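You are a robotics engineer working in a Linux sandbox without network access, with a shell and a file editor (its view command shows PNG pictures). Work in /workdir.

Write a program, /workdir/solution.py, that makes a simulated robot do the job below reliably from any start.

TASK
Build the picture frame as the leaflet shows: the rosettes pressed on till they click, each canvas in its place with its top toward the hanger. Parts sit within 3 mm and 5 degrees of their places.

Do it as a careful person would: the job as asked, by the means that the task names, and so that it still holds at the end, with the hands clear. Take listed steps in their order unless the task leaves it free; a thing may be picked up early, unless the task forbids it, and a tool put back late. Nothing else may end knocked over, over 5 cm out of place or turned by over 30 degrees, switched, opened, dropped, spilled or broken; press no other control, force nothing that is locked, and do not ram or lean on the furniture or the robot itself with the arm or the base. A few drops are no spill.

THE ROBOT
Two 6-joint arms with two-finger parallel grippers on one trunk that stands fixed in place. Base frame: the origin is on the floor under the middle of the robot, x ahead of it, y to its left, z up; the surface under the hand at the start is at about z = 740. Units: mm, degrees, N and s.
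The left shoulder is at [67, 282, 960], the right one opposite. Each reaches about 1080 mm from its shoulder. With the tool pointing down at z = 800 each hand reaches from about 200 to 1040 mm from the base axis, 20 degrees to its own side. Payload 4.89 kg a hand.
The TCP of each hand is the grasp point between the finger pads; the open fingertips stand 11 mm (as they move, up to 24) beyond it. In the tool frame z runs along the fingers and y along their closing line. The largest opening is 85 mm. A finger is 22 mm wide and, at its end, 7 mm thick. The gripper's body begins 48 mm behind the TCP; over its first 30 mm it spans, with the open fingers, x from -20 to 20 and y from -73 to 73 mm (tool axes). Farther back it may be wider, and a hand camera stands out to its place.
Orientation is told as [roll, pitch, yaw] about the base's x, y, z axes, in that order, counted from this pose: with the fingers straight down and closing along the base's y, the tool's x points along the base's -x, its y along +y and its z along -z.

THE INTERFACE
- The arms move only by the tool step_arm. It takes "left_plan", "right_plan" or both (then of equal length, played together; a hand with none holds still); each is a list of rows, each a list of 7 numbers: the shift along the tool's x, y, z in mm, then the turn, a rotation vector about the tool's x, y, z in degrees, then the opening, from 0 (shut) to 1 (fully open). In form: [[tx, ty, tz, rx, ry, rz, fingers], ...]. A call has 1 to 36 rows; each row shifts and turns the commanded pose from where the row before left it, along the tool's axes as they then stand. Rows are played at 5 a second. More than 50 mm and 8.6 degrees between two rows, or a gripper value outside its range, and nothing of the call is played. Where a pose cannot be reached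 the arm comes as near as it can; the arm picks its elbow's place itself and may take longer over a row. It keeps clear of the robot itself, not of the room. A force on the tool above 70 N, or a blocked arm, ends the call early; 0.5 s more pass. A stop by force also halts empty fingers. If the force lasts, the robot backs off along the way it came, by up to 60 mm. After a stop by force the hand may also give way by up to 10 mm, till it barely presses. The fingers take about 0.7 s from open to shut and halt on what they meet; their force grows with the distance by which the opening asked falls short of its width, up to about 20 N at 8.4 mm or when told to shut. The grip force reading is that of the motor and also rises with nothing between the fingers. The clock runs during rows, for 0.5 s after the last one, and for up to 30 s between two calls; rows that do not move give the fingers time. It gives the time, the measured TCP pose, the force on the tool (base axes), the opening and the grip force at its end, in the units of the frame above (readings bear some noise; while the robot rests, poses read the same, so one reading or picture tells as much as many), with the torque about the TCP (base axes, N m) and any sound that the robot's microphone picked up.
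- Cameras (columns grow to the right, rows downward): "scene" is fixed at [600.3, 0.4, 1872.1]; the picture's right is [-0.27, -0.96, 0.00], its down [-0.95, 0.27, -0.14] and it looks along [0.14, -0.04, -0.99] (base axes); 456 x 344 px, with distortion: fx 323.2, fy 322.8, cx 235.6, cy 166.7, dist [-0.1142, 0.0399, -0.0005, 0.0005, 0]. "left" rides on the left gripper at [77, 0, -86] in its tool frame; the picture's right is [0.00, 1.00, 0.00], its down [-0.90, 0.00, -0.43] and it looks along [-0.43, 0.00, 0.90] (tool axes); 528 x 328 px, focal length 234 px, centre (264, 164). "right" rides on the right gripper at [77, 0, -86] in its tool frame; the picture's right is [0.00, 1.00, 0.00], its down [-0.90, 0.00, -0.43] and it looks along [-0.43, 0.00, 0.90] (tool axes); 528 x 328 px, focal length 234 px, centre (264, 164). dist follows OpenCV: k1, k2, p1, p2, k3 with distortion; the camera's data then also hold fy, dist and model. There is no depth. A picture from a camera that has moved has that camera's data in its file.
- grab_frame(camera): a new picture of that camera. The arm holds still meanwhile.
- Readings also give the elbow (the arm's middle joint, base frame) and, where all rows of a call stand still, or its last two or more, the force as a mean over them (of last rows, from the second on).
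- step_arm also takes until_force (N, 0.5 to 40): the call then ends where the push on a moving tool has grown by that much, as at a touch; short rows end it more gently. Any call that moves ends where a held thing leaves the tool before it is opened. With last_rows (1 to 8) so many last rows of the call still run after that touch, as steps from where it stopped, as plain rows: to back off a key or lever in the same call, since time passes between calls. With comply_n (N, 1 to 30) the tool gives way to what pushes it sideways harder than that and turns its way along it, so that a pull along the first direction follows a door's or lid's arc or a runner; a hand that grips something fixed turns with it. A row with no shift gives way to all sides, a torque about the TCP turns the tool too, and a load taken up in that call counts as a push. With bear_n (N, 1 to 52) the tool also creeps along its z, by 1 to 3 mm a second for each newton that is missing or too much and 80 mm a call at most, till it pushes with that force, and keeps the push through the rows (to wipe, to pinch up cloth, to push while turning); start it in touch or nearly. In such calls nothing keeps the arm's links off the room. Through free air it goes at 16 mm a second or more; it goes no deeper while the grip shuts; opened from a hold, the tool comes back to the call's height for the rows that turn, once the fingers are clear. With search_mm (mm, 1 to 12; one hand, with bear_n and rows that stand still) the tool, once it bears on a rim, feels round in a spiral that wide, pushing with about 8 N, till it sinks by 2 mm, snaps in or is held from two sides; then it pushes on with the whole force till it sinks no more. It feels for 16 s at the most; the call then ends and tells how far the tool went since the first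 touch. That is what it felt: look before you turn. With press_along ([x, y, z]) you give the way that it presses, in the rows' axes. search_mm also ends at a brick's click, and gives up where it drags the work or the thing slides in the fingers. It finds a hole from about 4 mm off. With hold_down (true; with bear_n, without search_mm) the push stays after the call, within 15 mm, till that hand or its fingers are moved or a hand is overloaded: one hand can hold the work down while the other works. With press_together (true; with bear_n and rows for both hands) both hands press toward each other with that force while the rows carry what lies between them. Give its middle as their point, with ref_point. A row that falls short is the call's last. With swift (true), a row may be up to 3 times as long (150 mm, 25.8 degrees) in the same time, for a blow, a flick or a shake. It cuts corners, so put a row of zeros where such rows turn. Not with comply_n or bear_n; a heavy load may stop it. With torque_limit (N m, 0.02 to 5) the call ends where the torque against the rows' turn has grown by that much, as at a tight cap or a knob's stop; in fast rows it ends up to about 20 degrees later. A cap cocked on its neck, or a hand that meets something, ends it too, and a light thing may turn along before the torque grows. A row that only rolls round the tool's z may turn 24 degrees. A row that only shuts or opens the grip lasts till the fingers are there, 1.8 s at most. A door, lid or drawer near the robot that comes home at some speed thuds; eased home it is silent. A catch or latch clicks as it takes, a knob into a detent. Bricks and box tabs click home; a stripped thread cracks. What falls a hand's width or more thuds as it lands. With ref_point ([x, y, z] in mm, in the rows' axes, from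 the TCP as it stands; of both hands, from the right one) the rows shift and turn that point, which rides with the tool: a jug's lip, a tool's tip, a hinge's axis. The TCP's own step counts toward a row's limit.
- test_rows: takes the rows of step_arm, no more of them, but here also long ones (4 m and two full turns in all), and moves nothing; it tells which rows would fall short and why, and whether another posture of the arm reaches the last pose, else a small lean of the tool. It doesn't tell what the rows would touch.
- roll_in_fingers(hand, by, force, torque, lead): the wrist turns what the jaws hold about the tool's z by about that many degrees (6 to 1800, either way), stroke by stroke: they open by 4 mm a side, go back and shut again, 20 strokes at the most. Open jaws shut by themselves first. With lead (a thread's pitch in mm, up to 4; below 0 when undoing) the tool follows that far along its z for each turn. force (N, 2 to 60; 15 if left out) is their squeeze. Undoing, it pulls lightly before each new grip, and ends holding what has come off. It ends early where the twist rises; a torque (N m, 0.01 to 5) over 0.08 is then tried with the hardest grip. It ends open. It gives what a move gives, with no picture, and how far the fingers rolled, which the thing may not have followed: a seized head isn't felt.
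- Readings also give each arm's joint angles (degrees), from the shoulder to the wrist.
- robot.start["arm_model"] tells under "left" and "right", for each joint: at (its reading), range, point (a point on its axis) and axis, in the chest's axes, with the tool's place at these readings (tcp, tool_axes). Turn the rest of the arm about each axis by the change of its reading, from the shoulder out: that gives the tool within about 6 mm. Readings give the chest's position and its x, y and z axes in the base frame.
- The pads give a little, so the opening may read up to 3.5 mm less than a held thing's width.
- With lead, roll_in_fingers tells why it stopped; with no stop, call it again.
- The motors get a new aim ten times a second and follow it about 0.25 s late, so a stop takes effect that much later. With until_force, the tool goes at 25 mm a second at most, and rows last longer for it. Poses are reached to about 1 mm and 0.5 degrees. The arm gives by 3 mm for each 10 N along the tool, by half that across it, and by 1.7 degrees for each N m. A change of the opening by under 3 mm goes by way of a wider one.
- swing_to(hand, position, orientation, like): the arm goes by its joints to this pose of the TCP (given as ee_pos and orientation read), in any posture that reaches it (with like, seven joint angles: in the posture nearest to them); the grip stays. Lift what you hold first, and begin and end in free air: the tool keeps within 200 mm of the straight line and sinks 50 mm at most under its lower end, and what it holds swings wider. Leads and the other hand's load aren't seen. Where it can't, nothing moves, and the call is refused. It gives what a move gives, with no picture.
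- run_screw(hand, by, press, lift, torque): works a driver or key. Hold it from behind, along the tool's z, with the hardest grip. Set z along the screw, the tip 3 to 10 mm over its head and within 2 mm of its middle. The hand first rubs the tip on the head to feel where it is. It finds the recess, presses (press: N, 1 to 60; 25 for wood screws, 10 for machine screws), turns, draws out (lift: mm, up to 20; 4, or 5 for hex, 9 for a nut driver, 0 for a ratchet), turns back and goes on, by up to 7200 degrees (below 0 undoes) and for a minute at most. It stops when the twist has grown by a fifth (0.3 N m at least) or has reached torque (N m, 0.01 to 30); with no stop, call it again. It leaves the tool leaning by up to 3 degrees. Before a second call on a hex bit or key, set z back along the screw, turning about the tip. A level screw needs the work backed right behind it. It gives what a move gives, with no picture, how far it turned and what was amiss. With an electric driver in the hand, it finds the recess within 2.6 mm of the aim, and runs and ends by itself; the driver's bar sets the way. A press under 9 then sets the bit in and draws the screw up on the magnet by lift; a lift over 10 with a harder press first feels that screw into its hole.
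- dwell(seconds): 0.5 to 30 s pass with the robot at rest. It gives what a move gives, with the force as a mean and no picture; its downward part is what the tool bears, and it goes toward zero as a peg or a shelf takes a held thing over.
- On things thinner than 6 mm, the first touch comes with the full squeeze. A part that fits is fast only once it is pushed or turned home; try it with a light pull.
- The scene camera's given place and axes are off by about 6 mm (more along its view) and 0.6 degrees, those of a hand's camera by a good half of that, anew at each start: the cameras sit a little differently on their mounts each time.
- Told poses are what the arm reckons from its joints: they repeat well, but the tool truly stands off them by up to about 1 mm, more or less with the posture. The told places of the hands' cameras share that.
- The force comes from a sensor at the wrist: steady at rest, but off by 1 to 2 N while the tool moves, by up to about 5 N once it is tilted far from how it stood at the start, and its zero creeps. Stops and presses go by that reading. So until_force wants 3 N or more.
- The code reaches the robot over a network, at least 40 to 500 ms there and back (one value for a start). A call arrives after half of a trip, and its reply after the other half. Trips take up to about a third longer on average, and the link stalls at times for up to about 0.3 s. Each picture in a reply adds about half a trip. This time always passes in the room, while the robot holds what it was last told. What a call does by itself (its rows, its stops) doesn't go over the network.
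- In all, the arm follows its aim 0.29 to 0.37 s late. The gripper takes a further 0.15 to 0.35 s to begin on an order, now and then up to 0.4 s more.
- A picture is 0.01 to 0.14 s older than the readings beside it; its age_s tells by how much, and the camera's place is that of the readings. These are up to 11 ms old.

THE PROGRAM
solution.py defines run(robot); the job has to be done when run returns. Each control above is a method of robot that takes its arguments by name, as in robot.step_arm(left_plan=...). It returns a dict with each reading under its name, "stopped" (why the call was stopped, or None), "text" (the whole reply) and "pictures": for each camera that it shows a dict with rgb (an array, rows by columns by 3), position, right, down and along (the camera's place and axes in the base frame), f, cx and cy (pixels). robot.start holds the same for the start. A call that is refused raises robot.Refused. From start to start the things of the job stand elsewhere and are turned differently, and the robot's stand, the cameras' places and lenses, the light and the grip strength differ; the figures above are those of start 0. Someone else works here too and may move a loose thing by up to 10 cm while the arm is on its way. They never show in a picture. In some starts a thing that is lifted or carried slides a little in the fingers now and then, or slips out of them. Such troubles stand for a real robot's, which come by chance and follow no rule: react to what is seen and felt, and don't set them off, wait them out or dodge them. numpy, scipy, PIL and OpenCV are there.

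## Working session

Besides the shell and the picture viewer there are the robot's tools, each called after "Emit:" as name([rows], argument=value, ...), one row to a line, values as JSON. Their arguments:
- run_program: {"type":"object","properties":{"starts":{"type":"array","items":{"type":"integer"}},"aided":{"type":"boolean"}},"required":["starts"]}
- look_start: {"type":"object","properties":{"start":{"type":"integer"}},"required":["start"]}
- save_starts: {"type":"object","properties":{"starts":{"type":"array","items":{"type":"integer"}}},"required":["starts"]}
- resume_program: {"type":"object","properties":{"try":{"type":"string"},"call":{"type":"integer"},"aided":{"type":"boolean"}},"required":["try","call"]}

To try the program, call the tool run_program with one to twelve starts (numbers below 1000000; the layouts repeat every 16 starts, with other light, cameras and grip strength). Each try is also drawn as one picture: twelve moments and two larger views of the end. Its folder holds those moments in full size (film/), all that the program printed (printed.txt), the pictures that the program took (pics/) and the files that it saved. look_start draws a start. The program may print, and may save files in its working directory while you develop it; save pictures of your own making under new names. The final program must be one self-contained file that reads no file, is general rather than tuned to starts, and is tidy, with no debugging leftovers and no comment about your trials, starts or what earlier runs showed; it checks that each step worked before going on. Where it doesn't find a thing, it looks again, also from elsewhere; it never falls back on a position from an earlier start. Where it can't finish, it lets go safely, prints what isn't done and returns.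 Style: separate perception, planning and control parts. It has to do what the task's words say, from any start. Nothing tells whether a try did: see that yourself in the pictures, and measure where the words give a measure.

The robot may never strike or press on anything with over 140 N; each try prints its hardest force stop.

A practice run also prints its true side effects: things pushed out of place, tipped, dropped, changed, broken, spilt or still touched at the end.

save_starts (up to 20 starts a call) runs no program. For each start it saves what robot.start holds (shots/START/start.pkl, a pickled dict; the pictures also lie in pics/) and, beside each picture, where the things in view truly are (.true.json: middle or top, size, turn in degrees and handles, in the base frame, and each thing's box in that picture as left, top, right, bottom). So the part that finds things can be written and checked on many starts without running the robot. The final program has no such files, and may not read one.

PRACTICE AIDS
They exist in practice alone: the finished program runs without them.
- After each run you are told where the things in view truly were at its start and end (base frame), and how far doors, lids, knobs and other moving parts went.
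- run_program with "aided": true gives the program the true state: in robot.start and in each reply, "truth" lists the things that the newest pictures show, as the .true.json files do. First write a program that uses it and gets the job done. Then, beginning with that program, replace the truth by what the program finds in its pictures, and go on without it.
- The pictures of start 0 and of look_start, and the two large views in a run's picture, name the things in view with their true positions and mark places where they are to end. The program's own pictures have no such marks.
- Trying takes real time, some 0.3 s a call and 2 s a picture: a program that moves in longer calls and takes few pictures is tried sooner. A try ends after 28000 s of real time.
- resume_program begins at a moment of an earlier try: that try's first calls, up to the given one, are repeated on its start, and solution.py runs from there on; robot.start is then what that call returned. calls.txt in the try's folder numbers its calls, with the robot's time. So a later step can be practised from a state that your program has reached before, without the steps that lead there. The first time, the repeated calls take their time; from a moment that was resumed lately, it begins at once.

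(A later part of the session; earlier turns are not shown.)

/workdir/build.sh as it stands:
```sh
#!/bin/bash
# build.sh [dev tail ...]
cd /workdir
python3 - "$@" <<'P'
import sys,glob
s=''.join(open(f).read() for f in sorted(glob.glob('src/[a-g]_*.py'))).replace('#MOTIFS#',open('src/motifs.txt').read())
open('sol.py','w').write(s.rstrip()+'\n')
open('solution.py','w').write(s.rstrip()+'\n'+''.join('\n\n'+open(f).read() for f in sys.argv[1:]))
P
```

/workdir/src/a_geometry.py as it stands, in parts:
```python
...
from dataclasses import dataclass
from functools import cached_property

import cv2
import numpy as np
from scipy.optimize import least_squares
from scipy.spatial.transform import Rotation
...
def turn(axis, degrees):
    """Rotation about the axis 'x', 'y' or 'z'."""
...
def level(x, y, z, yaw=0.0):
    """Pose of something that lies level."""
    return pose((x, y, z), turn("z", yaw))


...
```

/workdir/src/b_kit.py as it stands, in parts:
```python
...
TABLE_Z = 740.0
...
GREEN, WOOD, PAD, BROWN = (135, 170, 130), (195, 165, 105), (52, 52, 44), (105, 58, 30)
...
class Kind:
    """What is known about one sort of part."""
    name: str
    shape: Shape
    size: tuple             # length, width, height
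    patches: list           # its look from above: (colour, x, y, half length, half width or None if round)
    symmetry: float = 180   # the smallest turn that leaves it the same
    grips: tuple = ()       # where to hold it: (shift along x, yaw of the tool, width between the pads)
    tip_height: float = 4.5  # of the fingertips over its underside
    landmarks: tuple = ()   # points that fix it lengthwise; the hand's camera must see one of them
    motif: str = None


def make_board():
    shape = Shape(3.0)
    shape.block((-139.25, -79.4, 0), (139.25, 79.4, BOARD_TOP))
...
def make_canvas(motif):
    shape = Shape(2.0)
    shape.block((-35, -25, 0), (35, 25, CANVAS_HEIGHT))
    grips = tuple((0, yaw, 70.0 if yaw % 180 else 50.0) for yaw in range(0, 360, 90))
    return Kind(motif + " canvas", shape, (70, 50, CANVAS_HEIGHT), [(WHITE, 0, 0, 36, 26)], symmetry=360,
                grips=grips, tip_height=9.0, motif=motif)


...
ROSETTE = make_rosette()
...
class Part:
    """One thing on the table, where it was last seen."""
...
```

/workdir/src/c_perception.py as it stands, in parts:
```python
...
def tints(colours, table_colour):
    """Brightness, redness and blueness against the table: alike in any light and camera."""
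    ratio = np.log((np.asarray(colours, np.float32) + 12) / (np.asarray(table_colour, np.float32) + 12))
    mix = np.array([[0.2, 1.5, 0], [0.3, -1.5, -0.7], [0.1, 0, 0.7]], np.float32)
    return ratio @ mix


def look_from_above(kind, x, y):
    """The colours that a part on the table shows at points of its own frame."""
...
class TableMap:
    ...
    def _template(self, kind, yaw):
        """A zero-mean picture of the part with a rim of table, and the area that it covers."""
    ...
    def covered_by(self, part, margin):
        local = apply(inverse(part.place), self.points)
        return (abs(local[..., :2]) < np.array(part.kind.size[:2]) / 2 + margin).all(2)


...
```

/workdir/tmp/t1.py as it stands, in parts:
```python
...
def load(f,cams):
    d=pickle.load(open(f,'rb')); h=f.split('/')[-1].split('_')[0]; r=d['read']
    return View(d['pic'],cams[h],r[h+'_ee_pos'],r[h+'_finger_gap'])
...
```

```bash
cd /workdir && cat src/c_perception.py && cat tmp/t1.py && cat xlib.py
```

```text
# ======================================================================================
# Perception
# ======================================================================================

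@dataclass
class Camera:
    """What has been learnt about one hand camera."""
    mount: np.ndarray               # its pose in the tool frame
    bleed: float = 0.0              # px by which an edge seems shifted toward its brighter side
    table_colour: np.ndarray = None


def sample(image, pixels, interpolation=cv2.INTER_LINEAR):
    return cv2.remap(image, np.asarray(pixels, np.float32), None, interpolation, borderMode=cv2.BORDER_REPLICATE)


class View:
    """A picture of a hand camera with the state of that hand."""
    DIRECTIONS = 12

    def __init__(self, picture, camera, tool_position, gap):
        axes = Rotation.from_matrix(np.c_[picture["right"], picture["down"], picture["along"]]).as_matrix()
        self.tool = pose(tool_position, axes @ CAMERA_MOUNT[:3, :3].T)
        self.camera, self.gap = camera, gap
        self.rgb = picture["rgb"]
        self.focal = picture["f"]
        self.centre = np.array([picture["cx"], picture["cy"]]) - 0.5
        self.size = np.array(self.rgb.shape[1::-1])

    @property
    def eye(self):
        return self.tool @ self.camera.mount

    @cached_property
    def smooth(self):
        return cv2.GaussianBlur(self.rgb.astype(np.float32), (0, 0), 0.7)

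    @cached_property
    def gradients(self):
        """Colour gradients across and down, on a common scale for dim and bright pictures."""
        scale = 32 * np.clip(np.percentile(self.smooth[..., 1], 80) / 170, 0.5, 1.2)
        return cv2.Scharr(self.smooth, -1, 1, 0) / scale, cv2.Scharr(self.smooth, -1, 0, 1) / scale

    @cached_property
    def edge_maps(self):
        """For each direction of an edge's normal, how much every pixel looks like such an edge."""
        across, down = self.gradients
        xx, xy, yy = (across * across).sum(2), (across * down).sum(2), (down * down).sum(2)
        maps = []
        for angle in np.arange(self.DIRECTIONS) * np.pi / self.DIRECTIONS:
            c, s = np.float32(np.cos(angle)), np.float32(np.sin(angle))
            normal = np.sqrt(np.maximum(xx * c * c + 2 * xy * c * s + yy * s * s, 0))
            along = np.sqrt(np.maximum(xx + yy - normal ** 2, 0))
            strength = np.maximum(normal - along, 0)
            maps.append(strength / (strength + 10))
        return np.array(maps)

    def project(self, points, eye=None):
        local = apply(inverse(self.eye if eye is None else eye), points)
        return local[..., :2] / np.maximum(local[..., 2:], 1) * self.focal + self.centre

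    def sees(self, points, occluders=(), border=5):
        """Which points lie in the picture, hidden neither by the hand nor by a (shape, pose) given."""
        pixels = self.project(points)
        seen = ((pixels > border) & (pixels < self.size - 1 - border)).all(1)
        screens = [(hand_boxes(self.gap), self.tool, 1.5)] + [(s.boxes, place, 0.8) for s, place in occluders]
        for boxes, place, margin in screens:
            back, left = inverse(place), np.flatnonzero(seen)
            seen[left] = ~rays_blocked(apply(back, self.eye[:3, 3]), apply(back, points[left]), boxes, margin)
        return seen

    def visible_edges(self, shape, place, occluders):
        """Points and tangents, in the base frame, of the edges of a body that show in this picture."""
        points, tangents, normals, other_normals, creases = shape.edges
        eye = apply(inverse(place), self.eye[:3, 3])
        front, other_front = ((n * (eye - points)).sum(1) > 0 for n in (normals, other_normals))
        index = np.flatnonzero((front != other_front) | (front & creases))
        index = index[~rays_blocked(eye, points[index], shape.boxes, -0.15)]
        index = index[self.sees(apply(place, points[index]), occluders)]
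        return apply(place, points[index]), tangents[index] @ place[:3, :3].T


class Outline:
    """The edges that a group of bodies should show in one view, and where the picture has them."""

    def __init__(self, view, bodies, occluders=()):
        self.view = view
        found = [view.visible_edges(shape, place, [*occluders, *bodies[:i], *bodies[i + 1:]])
                 for i, (shape, place) in enumerate(bodies)]
        self.points, tangents = (np.vstack(column) for column in zip(*found))
        self.pixels = view.project(self.points)
        along = view.project(self.points + 0.3 * tangents) - self.pixels
        self.along = along / (np.linalg.norm(along, axis=1, keepdims=True) + 1e-9)
        self.normals = self.along[:, ::-1] * (-1, 1)

    def flow(self, frame):
        """How the points move in the picture for each of the six small motions in that frame."""
        steps = [frame @ twist(0.05 * unit) @ inverse(frame) for unit in np.eye(6)]
        return np.stack([(self.view.project(apply(step, self.points)) - self.pixels) / 0.05 for step in steps], 2)

    def jacobian(self, frame):
        return np.einsum("ki,kij->kj", self.normals, self.flow(frame))

    def measure(self, reach):
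        """Offset (px) along the normal to the best edge within reach, its strength and its brighter side."""
        offsets = np.arange(-reach - 1, reach + 1.01, 0.25)
        line = self.pixels[:, None] + offsets[:, None] * self.normals[:, None]
        slope = sum(sample(gradient, line + k * self.along[:, None], cv2.INTER_CUBIC) * weight[:, None, None]
                    for k in (-1, 0, 1) for gradient, weight in zip(self.view.gradients, self.normals.T)) / 3
        size = np.linalg.norm(slope, axis=2)
        peaks = np.zeros_like(size)
        peaks[:, 2:-2] = size[:, 2:-2] * ((size[:, 2:-2] >= size[:, 1:-3]) & (size[:, 2:-2] > size[:, 3:-1]))
        rows = np.arange(len(size))
        best = (peaks * np.exp(-0.5 * (offsets / reach) ** 2)).argmax(1)
        strength = peaks[rows, best]
        best = np.clip(best, 2, len(offsets) - 3)
        before, peak, after = (size[rows, best + k] for k in (-2, 0, 2))
        fraction = np.clip((before - after) / (2 * (before - 2 * peak + after) - 1e-9), -0.5, 0.5)
        return offsets[best] + 0.5 * fraction, strength, np.sign(slope[rows, best].sum(1))


@dataclass
class Fit:
    """A rigid correction of where some bodies were thought to be."""
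    motion: np.ndarray
    support: float              # share of their edges that the pictures confirm, in the worst direction
    spread: np.ndarray = None   # standard errors in the frame of the fit


def shifted(bodies, motion):
    return [(shape, motion @ place) for shape, place in bodies]


def edge_weights(residuals, strength, noise):
    return np.clip((strength - 2) / 12, 0, 1) / (1 + (residuals / (2 * noise)) ** 2) / noise ** 2 / 3


def search_motion(outlines, frame, ranges):
    """The motion within the ranges that lays the outlines best on the edges of their pictures."""
    free = np.flatnonzero(ranges)
    flows = [outline.flow(frame)[..., free] for outline in outlines]
    across = [np.einsum("ki,kij->kj", o.normals, flow) ** 2 for o, flow in zip(outlines, flows)]
    total = np.vstack(across).sum(0) + 1e-9
    speed = np.sqrt((np.vstack(across) ** 2).sum(0) / total)
    counts = np.maximum(np.asarray(ranges)[free] * speed / 1.3, 1)
    counts *= min(1.0, (12000 / np.prod(2 * counts + 1)) ** (1 / len(free)))
    axes = [np.linspace(-1, 1, 2 * max(1, round(count)) + 1) for count in counts]
    shares = np.array(list(itertools.product(*axes)), np.float32)
    grid = shares * np.asarray(ranges, np.float32)[free]
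    score = -0.02 * len(free) * (shares ** 2).mean(1)
    stride = max(1, sum(len(o.points) for o in outlines) // 300)
    for outline, flow, squares in zip(outlines, flows, across):
        keep = slice(None, None, stride)
        pixels = outline.pixels[keep, :, None].astype(np.float32) + flow[keep].astype(np.float32) @ grid.T
        u, v = (np.clip(np.rint(pixels[:, i]).astype(np.int32), 0, outline.view.size[i] - 1) for i in (0, 1))
        angle = np.arctan2(outline.normals[keep, 1], outline.normals[keep, 0])
        direction = np.rint(angle / np.pi * View.DIRECTIONS).astype(int) % View.DIRECTIONS
        score += stride * (squares[keep] / total).sum(1) @ outline.view.edge_maps[direction[:, None], v, u]
    best = np.zeros(6)
    best[free] = grid[score.argmax()]
    return best


def fit_bodies(views, bodies, frame, ranges, spreads, occluders=()):
    """Moves a rigid group of (shape, pose) onto the pictures' edges.

    ranges says how far to search, and spreads how far it is likely to be off, for the three shifts
    and the three turns in the given frame.
    """
    def trace(vector):
        motion = frame @ twist(vector) @ inverse(frame)
        outlines = [Outline(view, shifted(bodies, motion), occluders) for view in views]
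        return motion, [outline for outline in outlines if len(outline.points) > 5]

    vector = np.zeros(6)
    motion, outlines = trace(vector)
    if outlines and np.any(ranges):
        vector = search_motion(outlines, frame, ranges)
    stiffness = np.diag(1 / np.square(spreads))
    for reach in (3.5, 2.5, 1.5, 1.5):
        motion, outlines = trace(vector)
        if not outlines:
            return Fit(np.eye(4), 0.0, np.asarray(spreads, float))
        jacobian = np.vstack([outline.jacobian(motion @ frame) for outline in outlines])
        readings = [outline.measure(reach) for outline in outlines]
        offsets = np.concatenate([r[0] + r[2] * o.view.camera.bleed for r, o in zip(readings, outlines)])
        strength = np.concatenate([r[1] for r in readings])
        step = np.zeros(6)
        for _ in range(4):
            weights = edge_weights(offsets - jacobian @ step, strength, max(0.3, reach / 5))
            hessian = jacobian.T @ (jacobian * weights[:, None]) + stiffness
            step = np.linalg.solve(hessian, jacobian.T @ (weights * offsets) - stiffness @ vector)
        vector = untwist(twist(vector) @ twist(step))
    confirmed = (abs(offsets - jacobian @ step) < 0.9) & (strength > 3.5)
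    squares = jacobian[:, np.asarray(spreads) >= 1.5] ** 2
    support = min([confirmed.mean(), *(confirmed @ squares / (squares.sum(0) + 1e-9))])
    return Fit(frame @ twist(vector) @ inverse(frame), support, np.sqrt(np.diag(np.linalg.inv(hessian))))


def fit_lying(views, part, occluders=(), shift=6.0, swing=6.0):
    """Refines a part that lies level. Returns its pose and the support for it."""
    swing = min(swing, np.degrees(1.5 * shift / (part.kind.size[0] / 2)))
    if part.kind is ROSETTE:
        swing = ROSETTE.symmetry / 2
    fit = fit_bodies(views, [(part.kind.shape, part.place)], part.place, (shift, shift, 0, 0, 0, swing),
                     (10, 10, 0.4, 0.03, 0.03, 30), occluders)
    return fit.motion @ part.place, fit.support


def calibrate(views, board):
    """Finds how a camera sits on its hand from its views of the board. Returns the board's pose or None."""
    camera = views[0].camera
    sightings = []
    for view in views:
        frame = pose(board[:3, 3], view.eye[:3, :3])
        seen = board
        for ranges in ((12, 12, 12, 0, 0, 0), (3, 3, 3, 0, 0, 2)):
            fit = fit_bodies([view], [(BOARD.shape, seen)], frame, ranges, (20, 20, 20, 1, 1, 3))
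            seen = fit.motion @ seen
        if fit.support > 0.45:
            sightings.append((view, seen))
    if len(sightings) < 4:
        return None
    bleeds = []
    for view, seen in sightings:
        outline = Outline(view, [(BOARD.shape, seen)])
        offsets, strength, side = outline.measure(1.5)
        bleeds.append(-np.median((offsets * side)[strength > 8]))
    relative = [inverse(view.eye) @ seen for view, seen in sightings]

    def misfit(vector):
        mount, place = CAMERA_MOUNT @ twist(vector[:6]), board @ twist(vector[6:])
        errors = [untwist(inverse(place) @ view.tool @ mount @ seen) / (0.2, 0.2, 0.3, 0.12, 0.12, 0.05)
                  for (view, _), seen in zip(sightings, relative)]
        upright = [(place[2, 3] - TABLE_Z) / 0.5, *np.degrees(place[:2, 2]) / 0.05]
        return np.r_[np.ravel(errors), upright, vector[:6] / (4, 4, 4, 0.5, 0.5, 0.5)]

    solution = least_squares(misfit, np.zeros(12), loss="soft_l1")
    if np.sqrt(np.mean(np.minimum(solution.fun ** 2, 100))) > 2.5:
        return None
    camera.mount = CAMERA_MOUNT @ twist(solution.x[:6])
    camera.bleed = float(np.median(bleeds))
    place = board @ twist(solution.x[6:])
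    return level(*place[:3, 3], yaw_of(place))


# --------------------------------------------------------------------------------------
# Finding things by their colours
# --------------------------------------------------------------------------------------

def tints(colours, table_colour):
    """Brightness, redness and blueness against the table: alike in any light and camera."""
    ratio = np.log((np.asarray(colours, np.float32) + 12) / (np.asarray(table_colour, np.float32) + 12))
    mix = np.array([[0.2, 1.5, 0], [0.3, -1.5, -0.7], [0.1, 0, 0.7]], np.float32)
    return ratio @ mix


def look_from_above(kind, x, y):
    """The colours that a part on the table shows at points of its own frame."""
    colours = np.empty((*x.shape, 3), np.float32)
    colours[:] = GREEN
    for colour, centre_x, centre_y, half_x, half_y in kind.patches:
        dx, dy = abs(x - centre_x), abs(y - centre_y)
        colours[np.hypot(dx, dy) <= half_x if half_y is None else (dx <= half_x) & (dy <= half_y)] = colour
    if kind.motif:
        inside = (abs(x) < 35) & (abs(y) < 25)
        colours[inside] = sample(motif_picture(kind.motif), np.dstack([x + 33.75, y + 23.75]) / 2.5)[inside]
    return colours


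def likeness(first, second):
    first, second = (a.reshape(-1, 3) - a.reshape(-1, 3).mean(0) for a in (first, second))
    return float((first * second).sum() / (np.linalg.norm(first) * np.linalg.norm(second) + 1e-9))


def motif_match(view, kind, place, occluders=()):
    """How well a canvas' face shows its picture, and the same for what tells its top from its bottom."""
    x, y = np.meshgrid(np.arange(-31.25, 32, 2.5), np.arange(-21.25, 22, 2.5))
    points = apply(place, np.dstack([x, y, np.full_like(x, CANVAS_HEIGHT)]))
    visible = view.sees(points.reshape(-1, 3), occluders, border=1).reshape(x.shape)
    paired = visible & visible[::-1, ::-1]
    if paired.mean() < 0.3:
        return 0.0, 0.0
    blurred = cv2.GaussianBlur(view.smooth, (0, 0), 1.0)
    seen = tints(sample(blurred, view.project(points)), view.camera.table_colour)
    known = tints(look_from_above(kind, x, y), GREEN)
    lopsided = [(picture - picture[::-1, ::-1])[paired] for picture in (seen, known)]
    return likeness(seen[visible], known[visible]), likeness(*lopsided)


def hanger_side(views, board):
    """Above zero if the brass ring lies on the board's +y side, below if on the other."""
    angle = np.radians(np.arange(20, 161, 10))
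    evidence = []
    for side in (1, -1):
        peaks = []
        for view in views:
            ring = np.stack([np.c_[r * np.cos(angle), side * (HANGER[1] - 10 + r * np.sin(angle)),
                                   np.full(len(angle), HANGER[2])] for r in np.arange(7, 18)])
            points = apply(board, ring)
            if view.sees(points.reshape(-1, 3)).all():
                colours = tints(sample(view.smooth, view.project(points)), view.camera.table_colour)
                peaks.append(np.median(np.ptp(colours[..., 1] - colours[..., 2], axis=0)))
        evidence.append(np.median(peaks) if peaks else 0.0)
    return evidence[0] - evidence[1]


class TableMap:
    """Some views laid together into one picture of the table from above."""
    STEP = 2.0
    PLANE = TABLE_Z + 12

    def __init__(self, views, low=(520, -760), high=(1240, 760)):
        self.low = np.array(low, float)
        x, y = np.meshgrid(*(np.arange(a, b, self.STEP) for a, b in zip(low, high)))
        self.points = np.dstack([x, y, np.full_like(x, self.PLANE)])
        warped = [self._warp(view) for view in views]
        self._learn_table_colours(views, warped)
        total = sum(weight for _, weight in warped)
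        self.seen = total > 0
        self.image = sum(tints(colours, view.camera.table_colour) * weight[..., None]
                         for view, (colours, weight) in zip(views, warped)) / (total[..., None] + 1e-30)
        self.image = self.image.astype(np.float32)
        self.bare = self.seen & (abs(self.image[..., 1]) < 0.2) & (abs(self.image[..., 2]) < 0.2)

    def _warp(self, view):
        pixels = view.project(self.points)
        clear = np.zeros(view.size[::-1], np.uint8)
        clear[2:-2, 2:-2] = 1
        for low, high in hand_boxes(view.gap):
            corners = apply(view.tool, corners_of([(low - 2, high + 2)]))
            corners = corners[apply(inverse(view.eye), corners)[:, 2] > 5]
            cv2.fillConvexPoly(clear, cv2.convexHull(view.project(corners).astype(np.int32)), 0)
        inset = sample(cv2.distanceTransform(clear, cv2.DIST_L2, 3), pixels)
        span = np.linalg.norm(self.points - view.eye[:3, 3], axis=2)
        return sample(view.smooth, pixels), (np.minimum(inset / 12, 1) ** 3 * (300 / span) ** 16)

    def _learn_table_colours(self, views, warped):
        middle = (self.points[..., 0] > 660) & (self.points[..., 0] < 1060) & (abs(self.points[..., 1]) < 560)
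        for camera in (view.camera for view in views):
            if camera.table_colour is None:
                colours = np.vstack([colours[(weight > 0) & middle]
                                     for view, (colours, weight) in zip(views, warped) if view.camera is camera])
                greenness = (colours[:, 1] + 1) / (colours[:, 0] + 1)
                camera.table_colour = np.median(colours[greenness >= np.percentile(greenness, 35)], axis=0)

    def _disc(self, radius):
        size = 2 * round(radius / self.STEP) + 1
        return cv2.getStructuringElement(cv2.MORPH_ELLIPSE, (size, size))

    def _hull(self, mask):
        result = np.zeros(mask.shape, np.uint8)
        if mask.any():
            cv2.fillConvexPoly(result, cv2.convexHull(cv2.findNonZero(mask.astype(np.uint8))), 1)
        return result > 0

    @cached_property
    def top(self):
        """Where the table top is, without the leaflet that stands at its back."""
        bare = cv2.morphologyEx(self.bare.astype(np.uint8), cv2.MORPH_OPEN, self._disc(8))
        _, labels, stats, _ = cv2.connectedComponentsWithStats(bare)
        areas = np.r_[0, stats[1:, cv2.CC_STAT_AREA]]
        table = self._hull(areas[labels] > 0.2 * areas.max())
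        paper = (self.image[..., 1] > 0.22) & (self.image[..., 0] > -0.05) & (self.image[..., 2] > 0)
        paper &= table & (self.points[..., 0] > 1060)
        paper = cv2.morphologyEx(paper.astype(np.uint8), cv2.MORPH_OPEN, self._disc(12))
        return table & ~self._hull(paper)

    def lookup(self, mask, points):
        """The values of a mask of this map at points on the table; False outside it."""
        column, row = np.rint((points[:, :2] - self.low) / self.STEP).astype(int).T
        inside = (row >= 0) & (row < mask.shape[0]) & (column >= 0) & (column < mask.shape[1])
        return inside & mask[np.clip(row, 0, mask.shape[0] - 1), np.clip(column, 0, mask.shape[1] - 1)]

    def _template(self, kind, yaw):
        """A zero-mean picture of the part with a rim of table, and the area that it covers."""
        half = np.array(kind.size[:2]) / 2 + (3 if kind.motif else 10)
        extent = np.ceil(abs(turn("z", yaw)[:2, :2]) @ half / self.STEP)
        x, y = np.meshgrid(*(np.arange(-2 * n, 2 * n + 1) * self.STEP / 2 for n in extent))
        x, y = np.moveaxis(np.dstack([x, y]) @ turn("z", yaw)[:2, :2], 2, 0)
        picture = tints(cv2.GaussianBlur(look_from_above(kind, x, y), (0, 0), 1.3)[::2, ::2], GREEN)
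        area = ((abs(x) <= half[0]) & (abs(y) <= half[1]))[::2, ::2]
        return (picture - picture[area].mean(0)) * area[..., None], area.astype(np.float32)

    def find(self, kind, allowed, count):
        """Up to count best matches of a kind whose middles lie in the allowed mask."""
        step = np.clip(np.degrees(10 / kind.size[0]), 2.5, 10)
        yaws = [0.0] if kind is ROSETTE else np.arange(0, kind.symmetry, step)
        image = self.image
        stack = np.dstack([image, (image ** 2).sum(2)])
        best, best_yaw = np.zeros(image.shape[:2], np.float32), np.zeros(image.shape[:2])
        for yaw in yaws:
            template, area = self._template(kind, yaw)
            match = sum(cv2.filter2D(image[..., c], -1, template[..., c]) for c in range(3))
            sums = cv2.filter2D(stack, -1, area)
            energy = sums[..., 3] - (sums[..., :3] ** 2).sum(2) / area.sum()
            own = (template ** 2).sum()
            score = match / np.sqrt(own * np.clip(energy, 0.3 * own, None)) * np.minimum(1, 4 * own / (energy + 1e-6))
            best_yaw[score > best] = yaw
            best = np.maximum(best, score)
        best[~allowed] = 0
        found = []
        for _ in range(count):
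            row, column = np.unravel_index(best.argmax(), best.shape)
            if best[row, column] < 0.45:
                break
            place = level(*self.points[row, column, :2], TABLE_Z, best_yaw[row, column])
            found.append(Part(kind, place, float(best[row, column])))
            best[self.covered_by(found[-1], 8)] = 0
        return found

    def covered_by(self, part, margin):
        local = apply(inverse(part.place), self.points)
        return (abs(local[..., :2]) < np.array(part.kind.size[:2]) / 2 + margin).all(2)


def detect(table_map, views, wanted, known):
    """Looks for so many parts of each kind, off the known ones. Large things are looked for first."""
    found = []
    allowed = table_map.top.copy()
    for part in known:
        allowed &= ~table_map.covered_by(part, 3)
    for kind in sorted(wanted, key=lambda kind: -kind.size[0] * kind.size[1]):
        candidates = []
        for part in table_map.find(kind, allowed, wanted[kind] + 2):
            near = sorted(views, key=lambda view: -view.sees(apply(part.place, kind.shape.corners)).sum()
                          + distance(view.eye, part.place) / 1000)[:2]
            place, support = fit_lying(near, part, shift=8)
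            if kind.motif:
                place = upright_canvas(near[0], kind, place)
            candidates.append(Part(kind, place, (2 * part.score + support) / 3))
        for part in sorted(candidates, key=lambda part: -part.score)[:wanted[kind]]:
            if part.score > 0.5:
                found.append(part)
                allowed &= ~table_map.covered_by(part, 3)
    return found


def upright_canvas(view, kind, place):
    """The pose of a canvas, turned half round if its picture shows the other way up."""
    return place @ level(0, 0, 0, 180) if motif_match(view, kind, place)[1] < 0 else place


import sys,glob,pickle,time,json; sys.path.insert(0,'.')
from sol import *
np.set_printoptions(precision=2,suppress=True,linewidth=200)
print(CAMERA_MOUNT[:3,:3].round(3).tolist())
def load(f,cams):
    d=pickle.load(open(f,'rb')); h=f.split('/')[-1].split('_')[0]; r=d['read']
    return View(d['pic'],cams[h],r[h+'_ee_pos'],r[h+'_finger_gap'])
ims=[]
for s in (1,5,15):
    cams={h:Camera(CAMERA_MOUNT) for h in ('left','right')}
    V=[load(f,cams) for f in sorted(glob.glob(f'runs/005_start{s}/*_s?.pkl'))]
    t=time.time(); m=TableMap(V); b=detect(m,V,{BOARD:1},[])[0]; print('board',b.place[:3,3],yaw_of(b.place),b.score,time.time()-t)
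    B=b.place; allc=[]
    for h in cams:
        C=[load(f,cams) for f in sorted(glob.glob(f'runs/005_start{s}/{h}_c?.pkl'))]; allc+=C
        t=time.time(); r=calibrate(C,B); print(h,None if r is None else (r[:3,3],yaw_of(r)),untwist(inverse(CAMERA_MOUNT)@cams[h].mount),cams[h].bleed,time.time()-t); B=r
    print('hanger',hanger_side(V,B),hanger_side(allc,B),yaw_of(B))
    t=time.time(); m=TableMap(V)
    want={k:sum(s.kind is k for s in SLOTS) for k in {s.kind for s in SLOTS}}
    P=detect(m,V,want,[Part(BOARD,B)]); print(time.time()-t)
    T=[t for c in ('scene','left','right') for t in json.load(open(f'shots/{s}/pics/000_{c}.true.json'))['things']]
    im=np.clip(m.image*[120,120,120]+128,0,255).astype('u1')[...,[2,0,1]].copy(); im[~m.top]//=2; o=[]
    for p in P:
        t=min(T,key=lambda t:np.hypot(*(p.place[:2,3]-t['centre'][:2])))
        o.append(f"{p.kind.name[:9]} {p.score:.2f} d={np.hypot(*(p.place[:2,3]-t['centre'][:2])):.1f} {wrap(yaw_of(p.place)-t['yaw'],p.kind.symmetry):.0f}")
        cv2.polylines(im,[cv2.convexHull(((apply(p.place,p.kind.shape.corners)[:,:2]-m.low)/2).astype('i4'))],True,(255,0,255))
    print('; '.join(o)); ims.append(im)
cv2.imwrite('tmp/a.png',np.hstack(ims))
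import numpy as np, pickle, time
from scipy.spatial.transform import Rotation as Rot
R0=np.diag([-1.,1,-1])
def ori(roll=0,pitch=0,yaw=0): return Rot.from_euler('xyz',[roll,pitch,yaw],degrees=True).as_matrix()@R0
class X:
    def __init__(s,robot):
        s.r=robot; s.last=robot.start; s.open={'left':1.,'right':1.}; s.n=0; s.store=[]
    def pose(s,h): return np.array(s.last[h+'_ee_pos'],float), ori(*s.last[h+'_orientation'])
    def move(s,h,p,R,op=None,step=40,rstep=8,hold=0,**kw):
        p0,Ra=s.pose(h); p=np.array(p,float)
        if op is not None: s.open[h]=op
        rv=Rot.from_matrix(Ra.T@R).as_rotvec()
        n=int(max(1,np.ceil(np.linalg.norm(p-p0)/step),np.ceil(np.degrees(np.linalg.norm(rv))/rstep)))
        rows=[];Rc=Ra
        for i in range(n):
            rows.append([*map(float,Rc.T@((p-p0)/n)),*map(float,np.degrees(rv)/n),s.open[h]])
            Rc=Rc@Rot.from_rotvec(rv/n).as_matrix()
        rows+= [[0,0,0,0,0,0,s.open[h]]]*hold
        for i in range(0,len(rows),36):
            s.last=s.r.step_arm(**{h+'_plan':rows[i:i+36]},**kw)
        q,Rq=s.pose(h)
        print(h,'->',p.round(1),'err',(q-p).round(1),'rot',np.degrees(Rot.from_matrix(R.T@Rq).as_rotvec()).round(2),'stop',s.last['stopped'],'F',s.last[h+'_force'],'gap',s.last[h+'_finger_gap'],'t',s.last['clock'],list(s.last.get('pictures',{})))
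        return s.last
    def snap(s,h,name):
        r=s.r.grab_frame(camera=h)
        pic=r['pictures'][h]
        pickle.dump({'pic':pic,'read':{k:v for k,v in s.last.items() if k!='pictures'},'reply':{k:v for k,v in r.items() if k!='pictures'}},open(f'{name}.pkl','wb'))
        return pic
    def look(s,h,target,dist,R,name):
        along=R@np.array([-0.43,0,0.903]); cam=np.array(target,float)-along*dist
        s.move(h,cam-R@np.array([77,0,-86.]),R,hold=1)
        return s.snap(h,name)
def ik(h,p,R):
    """returns (stretch mm, joints)"""
    sg=1 if h=='left' else -1
    s=np.array([60,420*sg,960.]); a=R[:,2]
    w=np.array(p,float)-242*a-s
    r=np.hypot(w[0],w[1]); 
    phi=np.arctan2(w[1],w[0])+sg*np.arcsin(133.3/r)
    u=np.array([np.cos(phi),np.sin(phi),0]); n=np.array([-np.sin(phi),np.cos(phi),0])
    e=np.cross(a,n); e/=np.linalg.norm(e)
    q=w-99.7*e
    return np.hypot(q@u,q[2]), np.degrees(phi), np.degrees(np.arccos(np.clip(n@a,-1,1)))
```

View /workdir/start0/pics/000_scene.png

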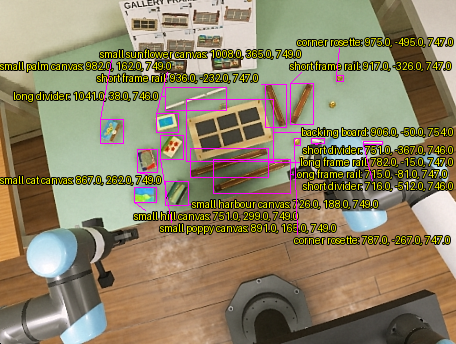

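```bash
cd /workdir && python3 - <<'P'
import pickle,json,numpy as np
np.set_printoptions(precision=2,suppress=True,linewidth=200)
for s in (0,3,7,12):
    d=pickle.load(open(f'shots/{s}/start.pkl','rb'))
    if s==0:
        print(list(d.keys())); print(d['arm_model']['left'])
    print(s,{k:v for k,v in d.items() if 'chest' in k}, d['left_ee_pos'],d['right_ee_pos'])
print(json.load(open('shots/0/pics/000_scene.true.json'))['things'][:3])
P
ls runs; cat runs/005_start1/calls.txt | head -8; cat runs/005_start1/printed.txt | head -5
```

```text
['stopped', 'text', 'clock', 'left_ee_pos', 'left_orientation', 'left_force', 'left_moment', 'left_finger_gap', 'left_gripper_force', 'left_joint angles', 'left_elbow', 'right_ee_pos', 'right_orientation', 'right_force', 'right_moment', 'right_finger_gap', 'right_gripper_force', 'right_joint angles', 'right_elbow', 'chest position', 'chest axes', 'pictures', 'arm_model']
{'at': [-3.13, 9.29, 0.0, 91.43, 100.71, 89.82, -3.06], 'range': [[-170.0, 170.0], [-95.0, 112.0], [0.0, 0.0], [2.0, 164.0], [-66.0, 273.0], [-170.0, 170.0], [-175.0, 175.0]], 'point': [[60.0, 420.0, 0.0], [67.5, 282.2, 0.0], [67.5, 282.2, 0.0], [128.9, 416.8, 419.4], [513.4, 437.8, 346.5], [520.4, 311.0, 346.5], [620.2, 316.1, 246.5]], 'axis': [[0.0, 0.0, -1.0], [-0.0546, 0.9985, 0.0], [0.0, 0.0, 0.0], [-0.0546, 0.9985, 0.0], [0.0546, -0.9985, 0.0], [0.9985, 0.0546, -0.0001], [0.0, 0.0032, 1.0]], 'slides': [False, False, False, False, False, False, False], 'tcp': [620.2, 315.6, 104.5], 'tool_axes': [[-1.0, -0.0012, 0.0], [-0.0012, 1.0, -0.0032], [0.0, -0.0032, -1.0]]}
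0 {'chest position': [0.0, -0.1, 960.1], 'chest axes': [[1.0, -0.0002, 0.0], [0.0002, 1.0, 0.0], [0.0, 0.0, 1.0]]} [620.2, 315.5, 1064.3] [658.0, -224.4, 988.7]
3 {'chest position': [0.2, 0.0, 960.0], 'chest axes': [[1.0, -0.0002, 0.0], [0.0002, 1.0, 0.0], [0.0, 0.0, 1.0]]} [535.9, 166.6, 1042.7] [604.2, -195.3, 1056.3]
7 {'chest position': [0.1, 0.0, 960.1], 'chest axes': [[1.0, -0.0002, 0.0], [0.0002, 1.0, 0.0], [0.0, 0.0, 1.0]]} [574.6, 223.1, 1085.1] [659.4, -337.1, 1011.0]
12 {'chest position': [0.3, -0.1, 960.0], 'chest axes': [[1.0, -0.0002, 0.0], [0.0002, 1.0, 0.0], [0.0, 0.0, 1.0]]} [633.2, 400.1, 1048.1] [538.9, -154.1, 1045.8]
[{'name': 'backing board', 'centre': [906.0, -50.0, 754.0], 'size': [279.0, 182.0, 29.0], 'yaw': -90.0, 'tilt': 0, 'foot_top_z': [740.0, 769.0], 'box': [186, 99, 273, 161]}, {'name': 'long frame rail', 'centre': [715.0, -81.0, 747.0], 'size': [279.0, 23.0, 14.0], 'yaw': -85.0, 'tilt': 0, 'foot_top_z': [740.0, 754.0], 'box': [213, 159, 290, 193]}, {'name': 'short frame rail', 'centre': [936.0, -232.0, 747.0], 'size': [159.0, 23.0, 14.0], 'yaw': 2.0, 'tilt': 0, 'foot_top_z': [740.0, 754.0], 'box': [265, 84, 286, 127]}]
002_start1
003_start0
004_start0
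005_start1
005_start15
005_start5
006_start1
007_start2
1 2.0 s step_arm
2 4.5 s step_arm
3 4.6 s grab_frame
4 7.1 s step_arm
5 7.3 s grab_frame
6 9.4 s step_arm
7 9.5 s grab_frame
8 11.6 s step_arm
right -> [ 600. -450. 1000.] err [-0.2 -0.2 -0.4] rot [-0.1 -0.1 -0. ] stop None F [0.5, 0.6, -0.4] gap 85.0 t 2.0 []
left -> [780. 150. 980.] err [-0.2  0.4 -0.5] rot [0.  0.2 0. ] stop None F [-0.6, 0.1, 0.2] gap 85.0 t 4.5 []
left -> [780. 420. 980.] err [ 0.3 -0.5  0.8] rot [ 0.  -0.2  0.1] stop None F [0.2, -0.4, 0.1] gap 85.0 t 7.1 []
left -> [900. 300. 980.] err [ 0.  -0.1 -0.6] rot [-0.1 -0.2  0.1] stop None F [-0.1, 0.5, 0.3] gap 85.0 t 9.4 []
left -> [800. 100. 900.] err [ 0.2 -0.2  1. ] rot [ 0.1  0.1 -0. ] stop None F [0.5, 0.2, 0.0] gap 85.0 t 11.6 []
```

```bash
cd /workdir && python3 - <<'P'
import re
s=open('src/a_geometry.py').read()
s=s.replace("from functools import cached_property\n","from functools import cache, cached_property\n").replace("from scipy.optimize import least_squares","from scipy.optimize import least_squares, linear_sum_assignment")
open('src/a_geometry.py','w').write(s)

s=open('src/b_kit.py').read()
s=s.replace("""    motif: str = None


def make_board""","""    motif: str = None
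    release_height: float = 0.0  # over its seat, where the fingers have no room to take it all the way


def make_board""")
s=s.replace("grips=grips, tip_height=9.0, motif=motif)","grips=grips, tip_height=9.0, motif=motif, release_height=3.2)")
open('src/b_kit.py','w').write(s)

s=open('src/c_perception.py').read()
a=s.index("    def _template(self, kind, yaw):"); b=s.index("    def covered_by(self")
s=s[:a]+'''    @cached_property
    def _coarse(self):
        return cv2.pyrDown(self.image)

    def find(self, kind, allowed, count):
        """Up to count best matches of a kind whose middles lie in the allowed mask."""
        swing = np.clip(np.degrees(20 / kind.size[0]), 4, 15)
        yaws = [0.0] if kind is ROSETTE else np.arange(0, kind.symmetry, swing)
        score, best_yaw = match_look(self._coarse, 2 * self.STEP, kind, yaws)
        score[~allowed[::2, ::2]] = 0
        found = []
        while len(found) < count and score.max() > 0.4:
            row, column = np.unravel_index(score.argmax(), score.shape)
            yaws = best_yaw[row, column] + swing * np.linspace(-2 / 3, 2 / 3, 5)
            found.append(self._refine(kind, 2 * row, 2 * column, yaws))
            score[self.covered_by(found[-1], 8)[::2, ::2]] = 0
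            score[row, column] = 0
        return found

    def _refine(self, kind, row, column, yaws):
        half = round((np.hypot(*kind.size[:2]) / 2 + 24) / self.STEP)
        window = np.pad(self.image, ((half, half), (half, half), (0, 0)))
        window = window[row:row + 2 * half + 1, column:column + 2 * half + 1]
        middle = slice(half - 3, half + 4)
        score, best_yaw = (grid[middle, middle] for grid in match_look(window, self.STEP, kind, yaws))
        best = np.unravel_index(score.argmax(), score.shape)
        x, y = self.low + self.STEP * np.array([column + best[1] - 3, row + best[0] - 3])
        return Part(kind, level(x, y, TABLE_Z, best_yaw[best]), float(score[best]))

'''+s[b:]
a=s.index("class TableMap:")
s=s[:a]+'''def look_template(kind, yaw, step):
    """A zero-mean picture of a part with a rim of table, and the area that it covers."""
    half = np.array(kind.size[:2]) / 2 + (3 if kind.motif else 10)
    extent = np.ceil(abs(turn("z", yaw)[:2, :2]) @ half / step)
    x, y = np.meshgrid(*(np.arange(-2 * n, 2 * n + 1) * step / 2 for n in extent))
    x, y = np.moveaxis(np.dstack([x, y]) @ turn("z", yaw)[:2, :2], 2, 0)
    picture = tints(cv2.GaussianBlur(look_from_above(kind, x, y), (0, 0), 1.3)[::2, ::2], GREEN)
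    area = ((abs(x) <= half[0]) & (abs(y) <= half[1]))[::2, ::2]
    return (picture - picture[area].mean(0)) * area[..., None], area.astype(np.float32)


def match_look(image, step, kind, yaws):
    """For each pixel of a map of tints, the best likeness to a part that lies there, and its yaw."""
    stack = np.dstack([image, (image ** 2).sum(2)])
    best, best_yaw = np.zeros(image.shape[:2], np.float32), np.zeros(image.shape[:2])
    for yaw in yaws:
        template, area = look_template(kind, yaw, step)
        match = sum(cv2.filter2D(image[..., c], -1, template[..., c]) for c in range(3))
        sums = cv2.filter2D(stack, -1, area)
        energy = np.maximum(sums[..., 3] - (sums[..., :3] ** 2).sum(2) / area.sum(), 1e-6)
        own = (template ** 2).sum()
        score = match / np.sqrt(own * np.maximum(energy, 0.3 * own)) * np.minimum(1, 4 * own / energy)
        best_yaw[score > best] = yaw
        best = np.maximum(best, score)
    return best, best_yaw


'''+s[a:]
s=s.replace("low=(520, -760), high=(1240, 760)","low=(560, -740), high=(1240, 740)")
open('src/c_perception.py','w').write(s)
P
./build.sh && time python3 tmp/t1.py
```

```text
[[0.0, -0.903, -0.43], [1.0, 0.0, 0.0], [0.0, -0.43, 0.903]]
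board [846.89  10.83 737.08] 89.78391127494406 0.8146070092498778 5.6398701667785645
left (array([844.17,   8.17, 740.26]), np.float64(89.63103604251506)) [-1.47 -2.44 -2.54 -0.15 -0.22  0.23] 0.21863018619957283 6.364266872406006
right (array([844.98,   8.34, 740.88]), np.float64(89.36904745542236)) [-1.74  1.95 -2.36 -0.09 -0.   -0.3 ] 0.17299558152685796 7.428350925445557
hanger -0.3321152 -0.73971254 89.36904745542236
16.20271611213684
long rail 0.84 d=1.0 -0; long rail 0.74 d=1.3 -0; short rai 0.91 d=0.2 0; short rai 0.88 d=0.5 -0; hill canv 0.83 d=0.7 0; palm canv 0.93 d=1.2 0; sunflower 0.91 d=0.2 -0; harbour c 0.88 d=0.7 -0; poppy can 0.90 d=0.7 0; long divi 0.72 d=2.6 -1; short div 0.83 d=1.1 -1; short div 0.81 d=0.8 -0; rosette 0.90 d=148.0 -22; rosette 0.88 d=1.1 -13; rosette 0.84 d=114.3 11; rosette 0.82 d=0.8 1
board [834.1  -30.21 742.63] 92.08208572723453 0.8373966804961287 2.675908327102661
left (array([833.47, -27.79, 740.28]), np.float64(92.14208293730613)) [1.14 2.3  1.47 0.36 0.23 0.21] 0.12763203337929038 4.412995100021362
right (array([833.16, -28.5 , 740.18]), np.float64(91.87941301074142)) [ 0.32 -2.92 -0.22  0.12 -0.    0.16] 0.32458962428490284 3.322503089904785
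hanger -0.6210678 -0.91834307 91.87941301074142
15.63340711593628
long rail 0.86 d=0.4 0; long rail 0.68 d=0.7 -0; short rai 0.92 d=1.1 -0; short rai 0.86 d=1.0 -0; cat canva 0.92 d=1.3 -0; hill canv 0.90 d=1.4 0; palm canv 0.84 d=0.1 -180; sunflower 0.88 d=1.6 -0; harbour c 0.92 d=1.4 1; poppy can 0.88 d=0.7 0; long divi 0.68 d=0.1 -0; short div 0.82 d=1.3 -0; short div 0.81 d=1.9 0; rosette 0.87 d=58.6 -4; rosette 0.86 d=1.3 -1; rosette 0.85 d=1.3 -5; rosette 0.80 d=53.4 -12
board [865.01 -50.58 736.15] 86.43490632531649 0.8431599858874742 5.203004360198975
left (array([861.49, -48.94, 740.61]), np.float64(86.64858496936777)) [-0.99 -2.31 -0.07  0.06 -0.06 -0.21] 0.24616712357847328 4.293335676193237
right (array([861.61, -48.61, 740.28]), np.float64(86.50546207208698)) [ 1.56  0.75 -6.75  0.16  0.04  0.04] 0.2046669719717094 7.299772500991821
hanger 0.6499609 1.0752832 86.50546207208698
21.230515241622925
long rail 0.87 d=0.5 -0; long rail 0.82 d=0.4 -0; short rai 0.89 d=0.3 -0; short rai 0.86 d=0.5 -0; cat canva 0.88 d=1.4 0; hill canv 0.83 d=1.3 -0; palm canv 0.93 d=0.6 0; sunflower 0.94 d=0.2 1; harbour c 0.94 d=0.4 0; poppy can 0.89 d=0.7 -0; long divi 0.75 d=0.7 -0; short div 0.88 d=0.4 0; short div 0.74 d=0.4 -0; rosette 0.85 d=0.7 1; rosette 0.81 d=59.1 18; rosette 0.80 d=0.4 -1; rosette 0.75 d=130.6 7
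real	1m42.768s
user	1m11.256s
sys	0m3.402s
```

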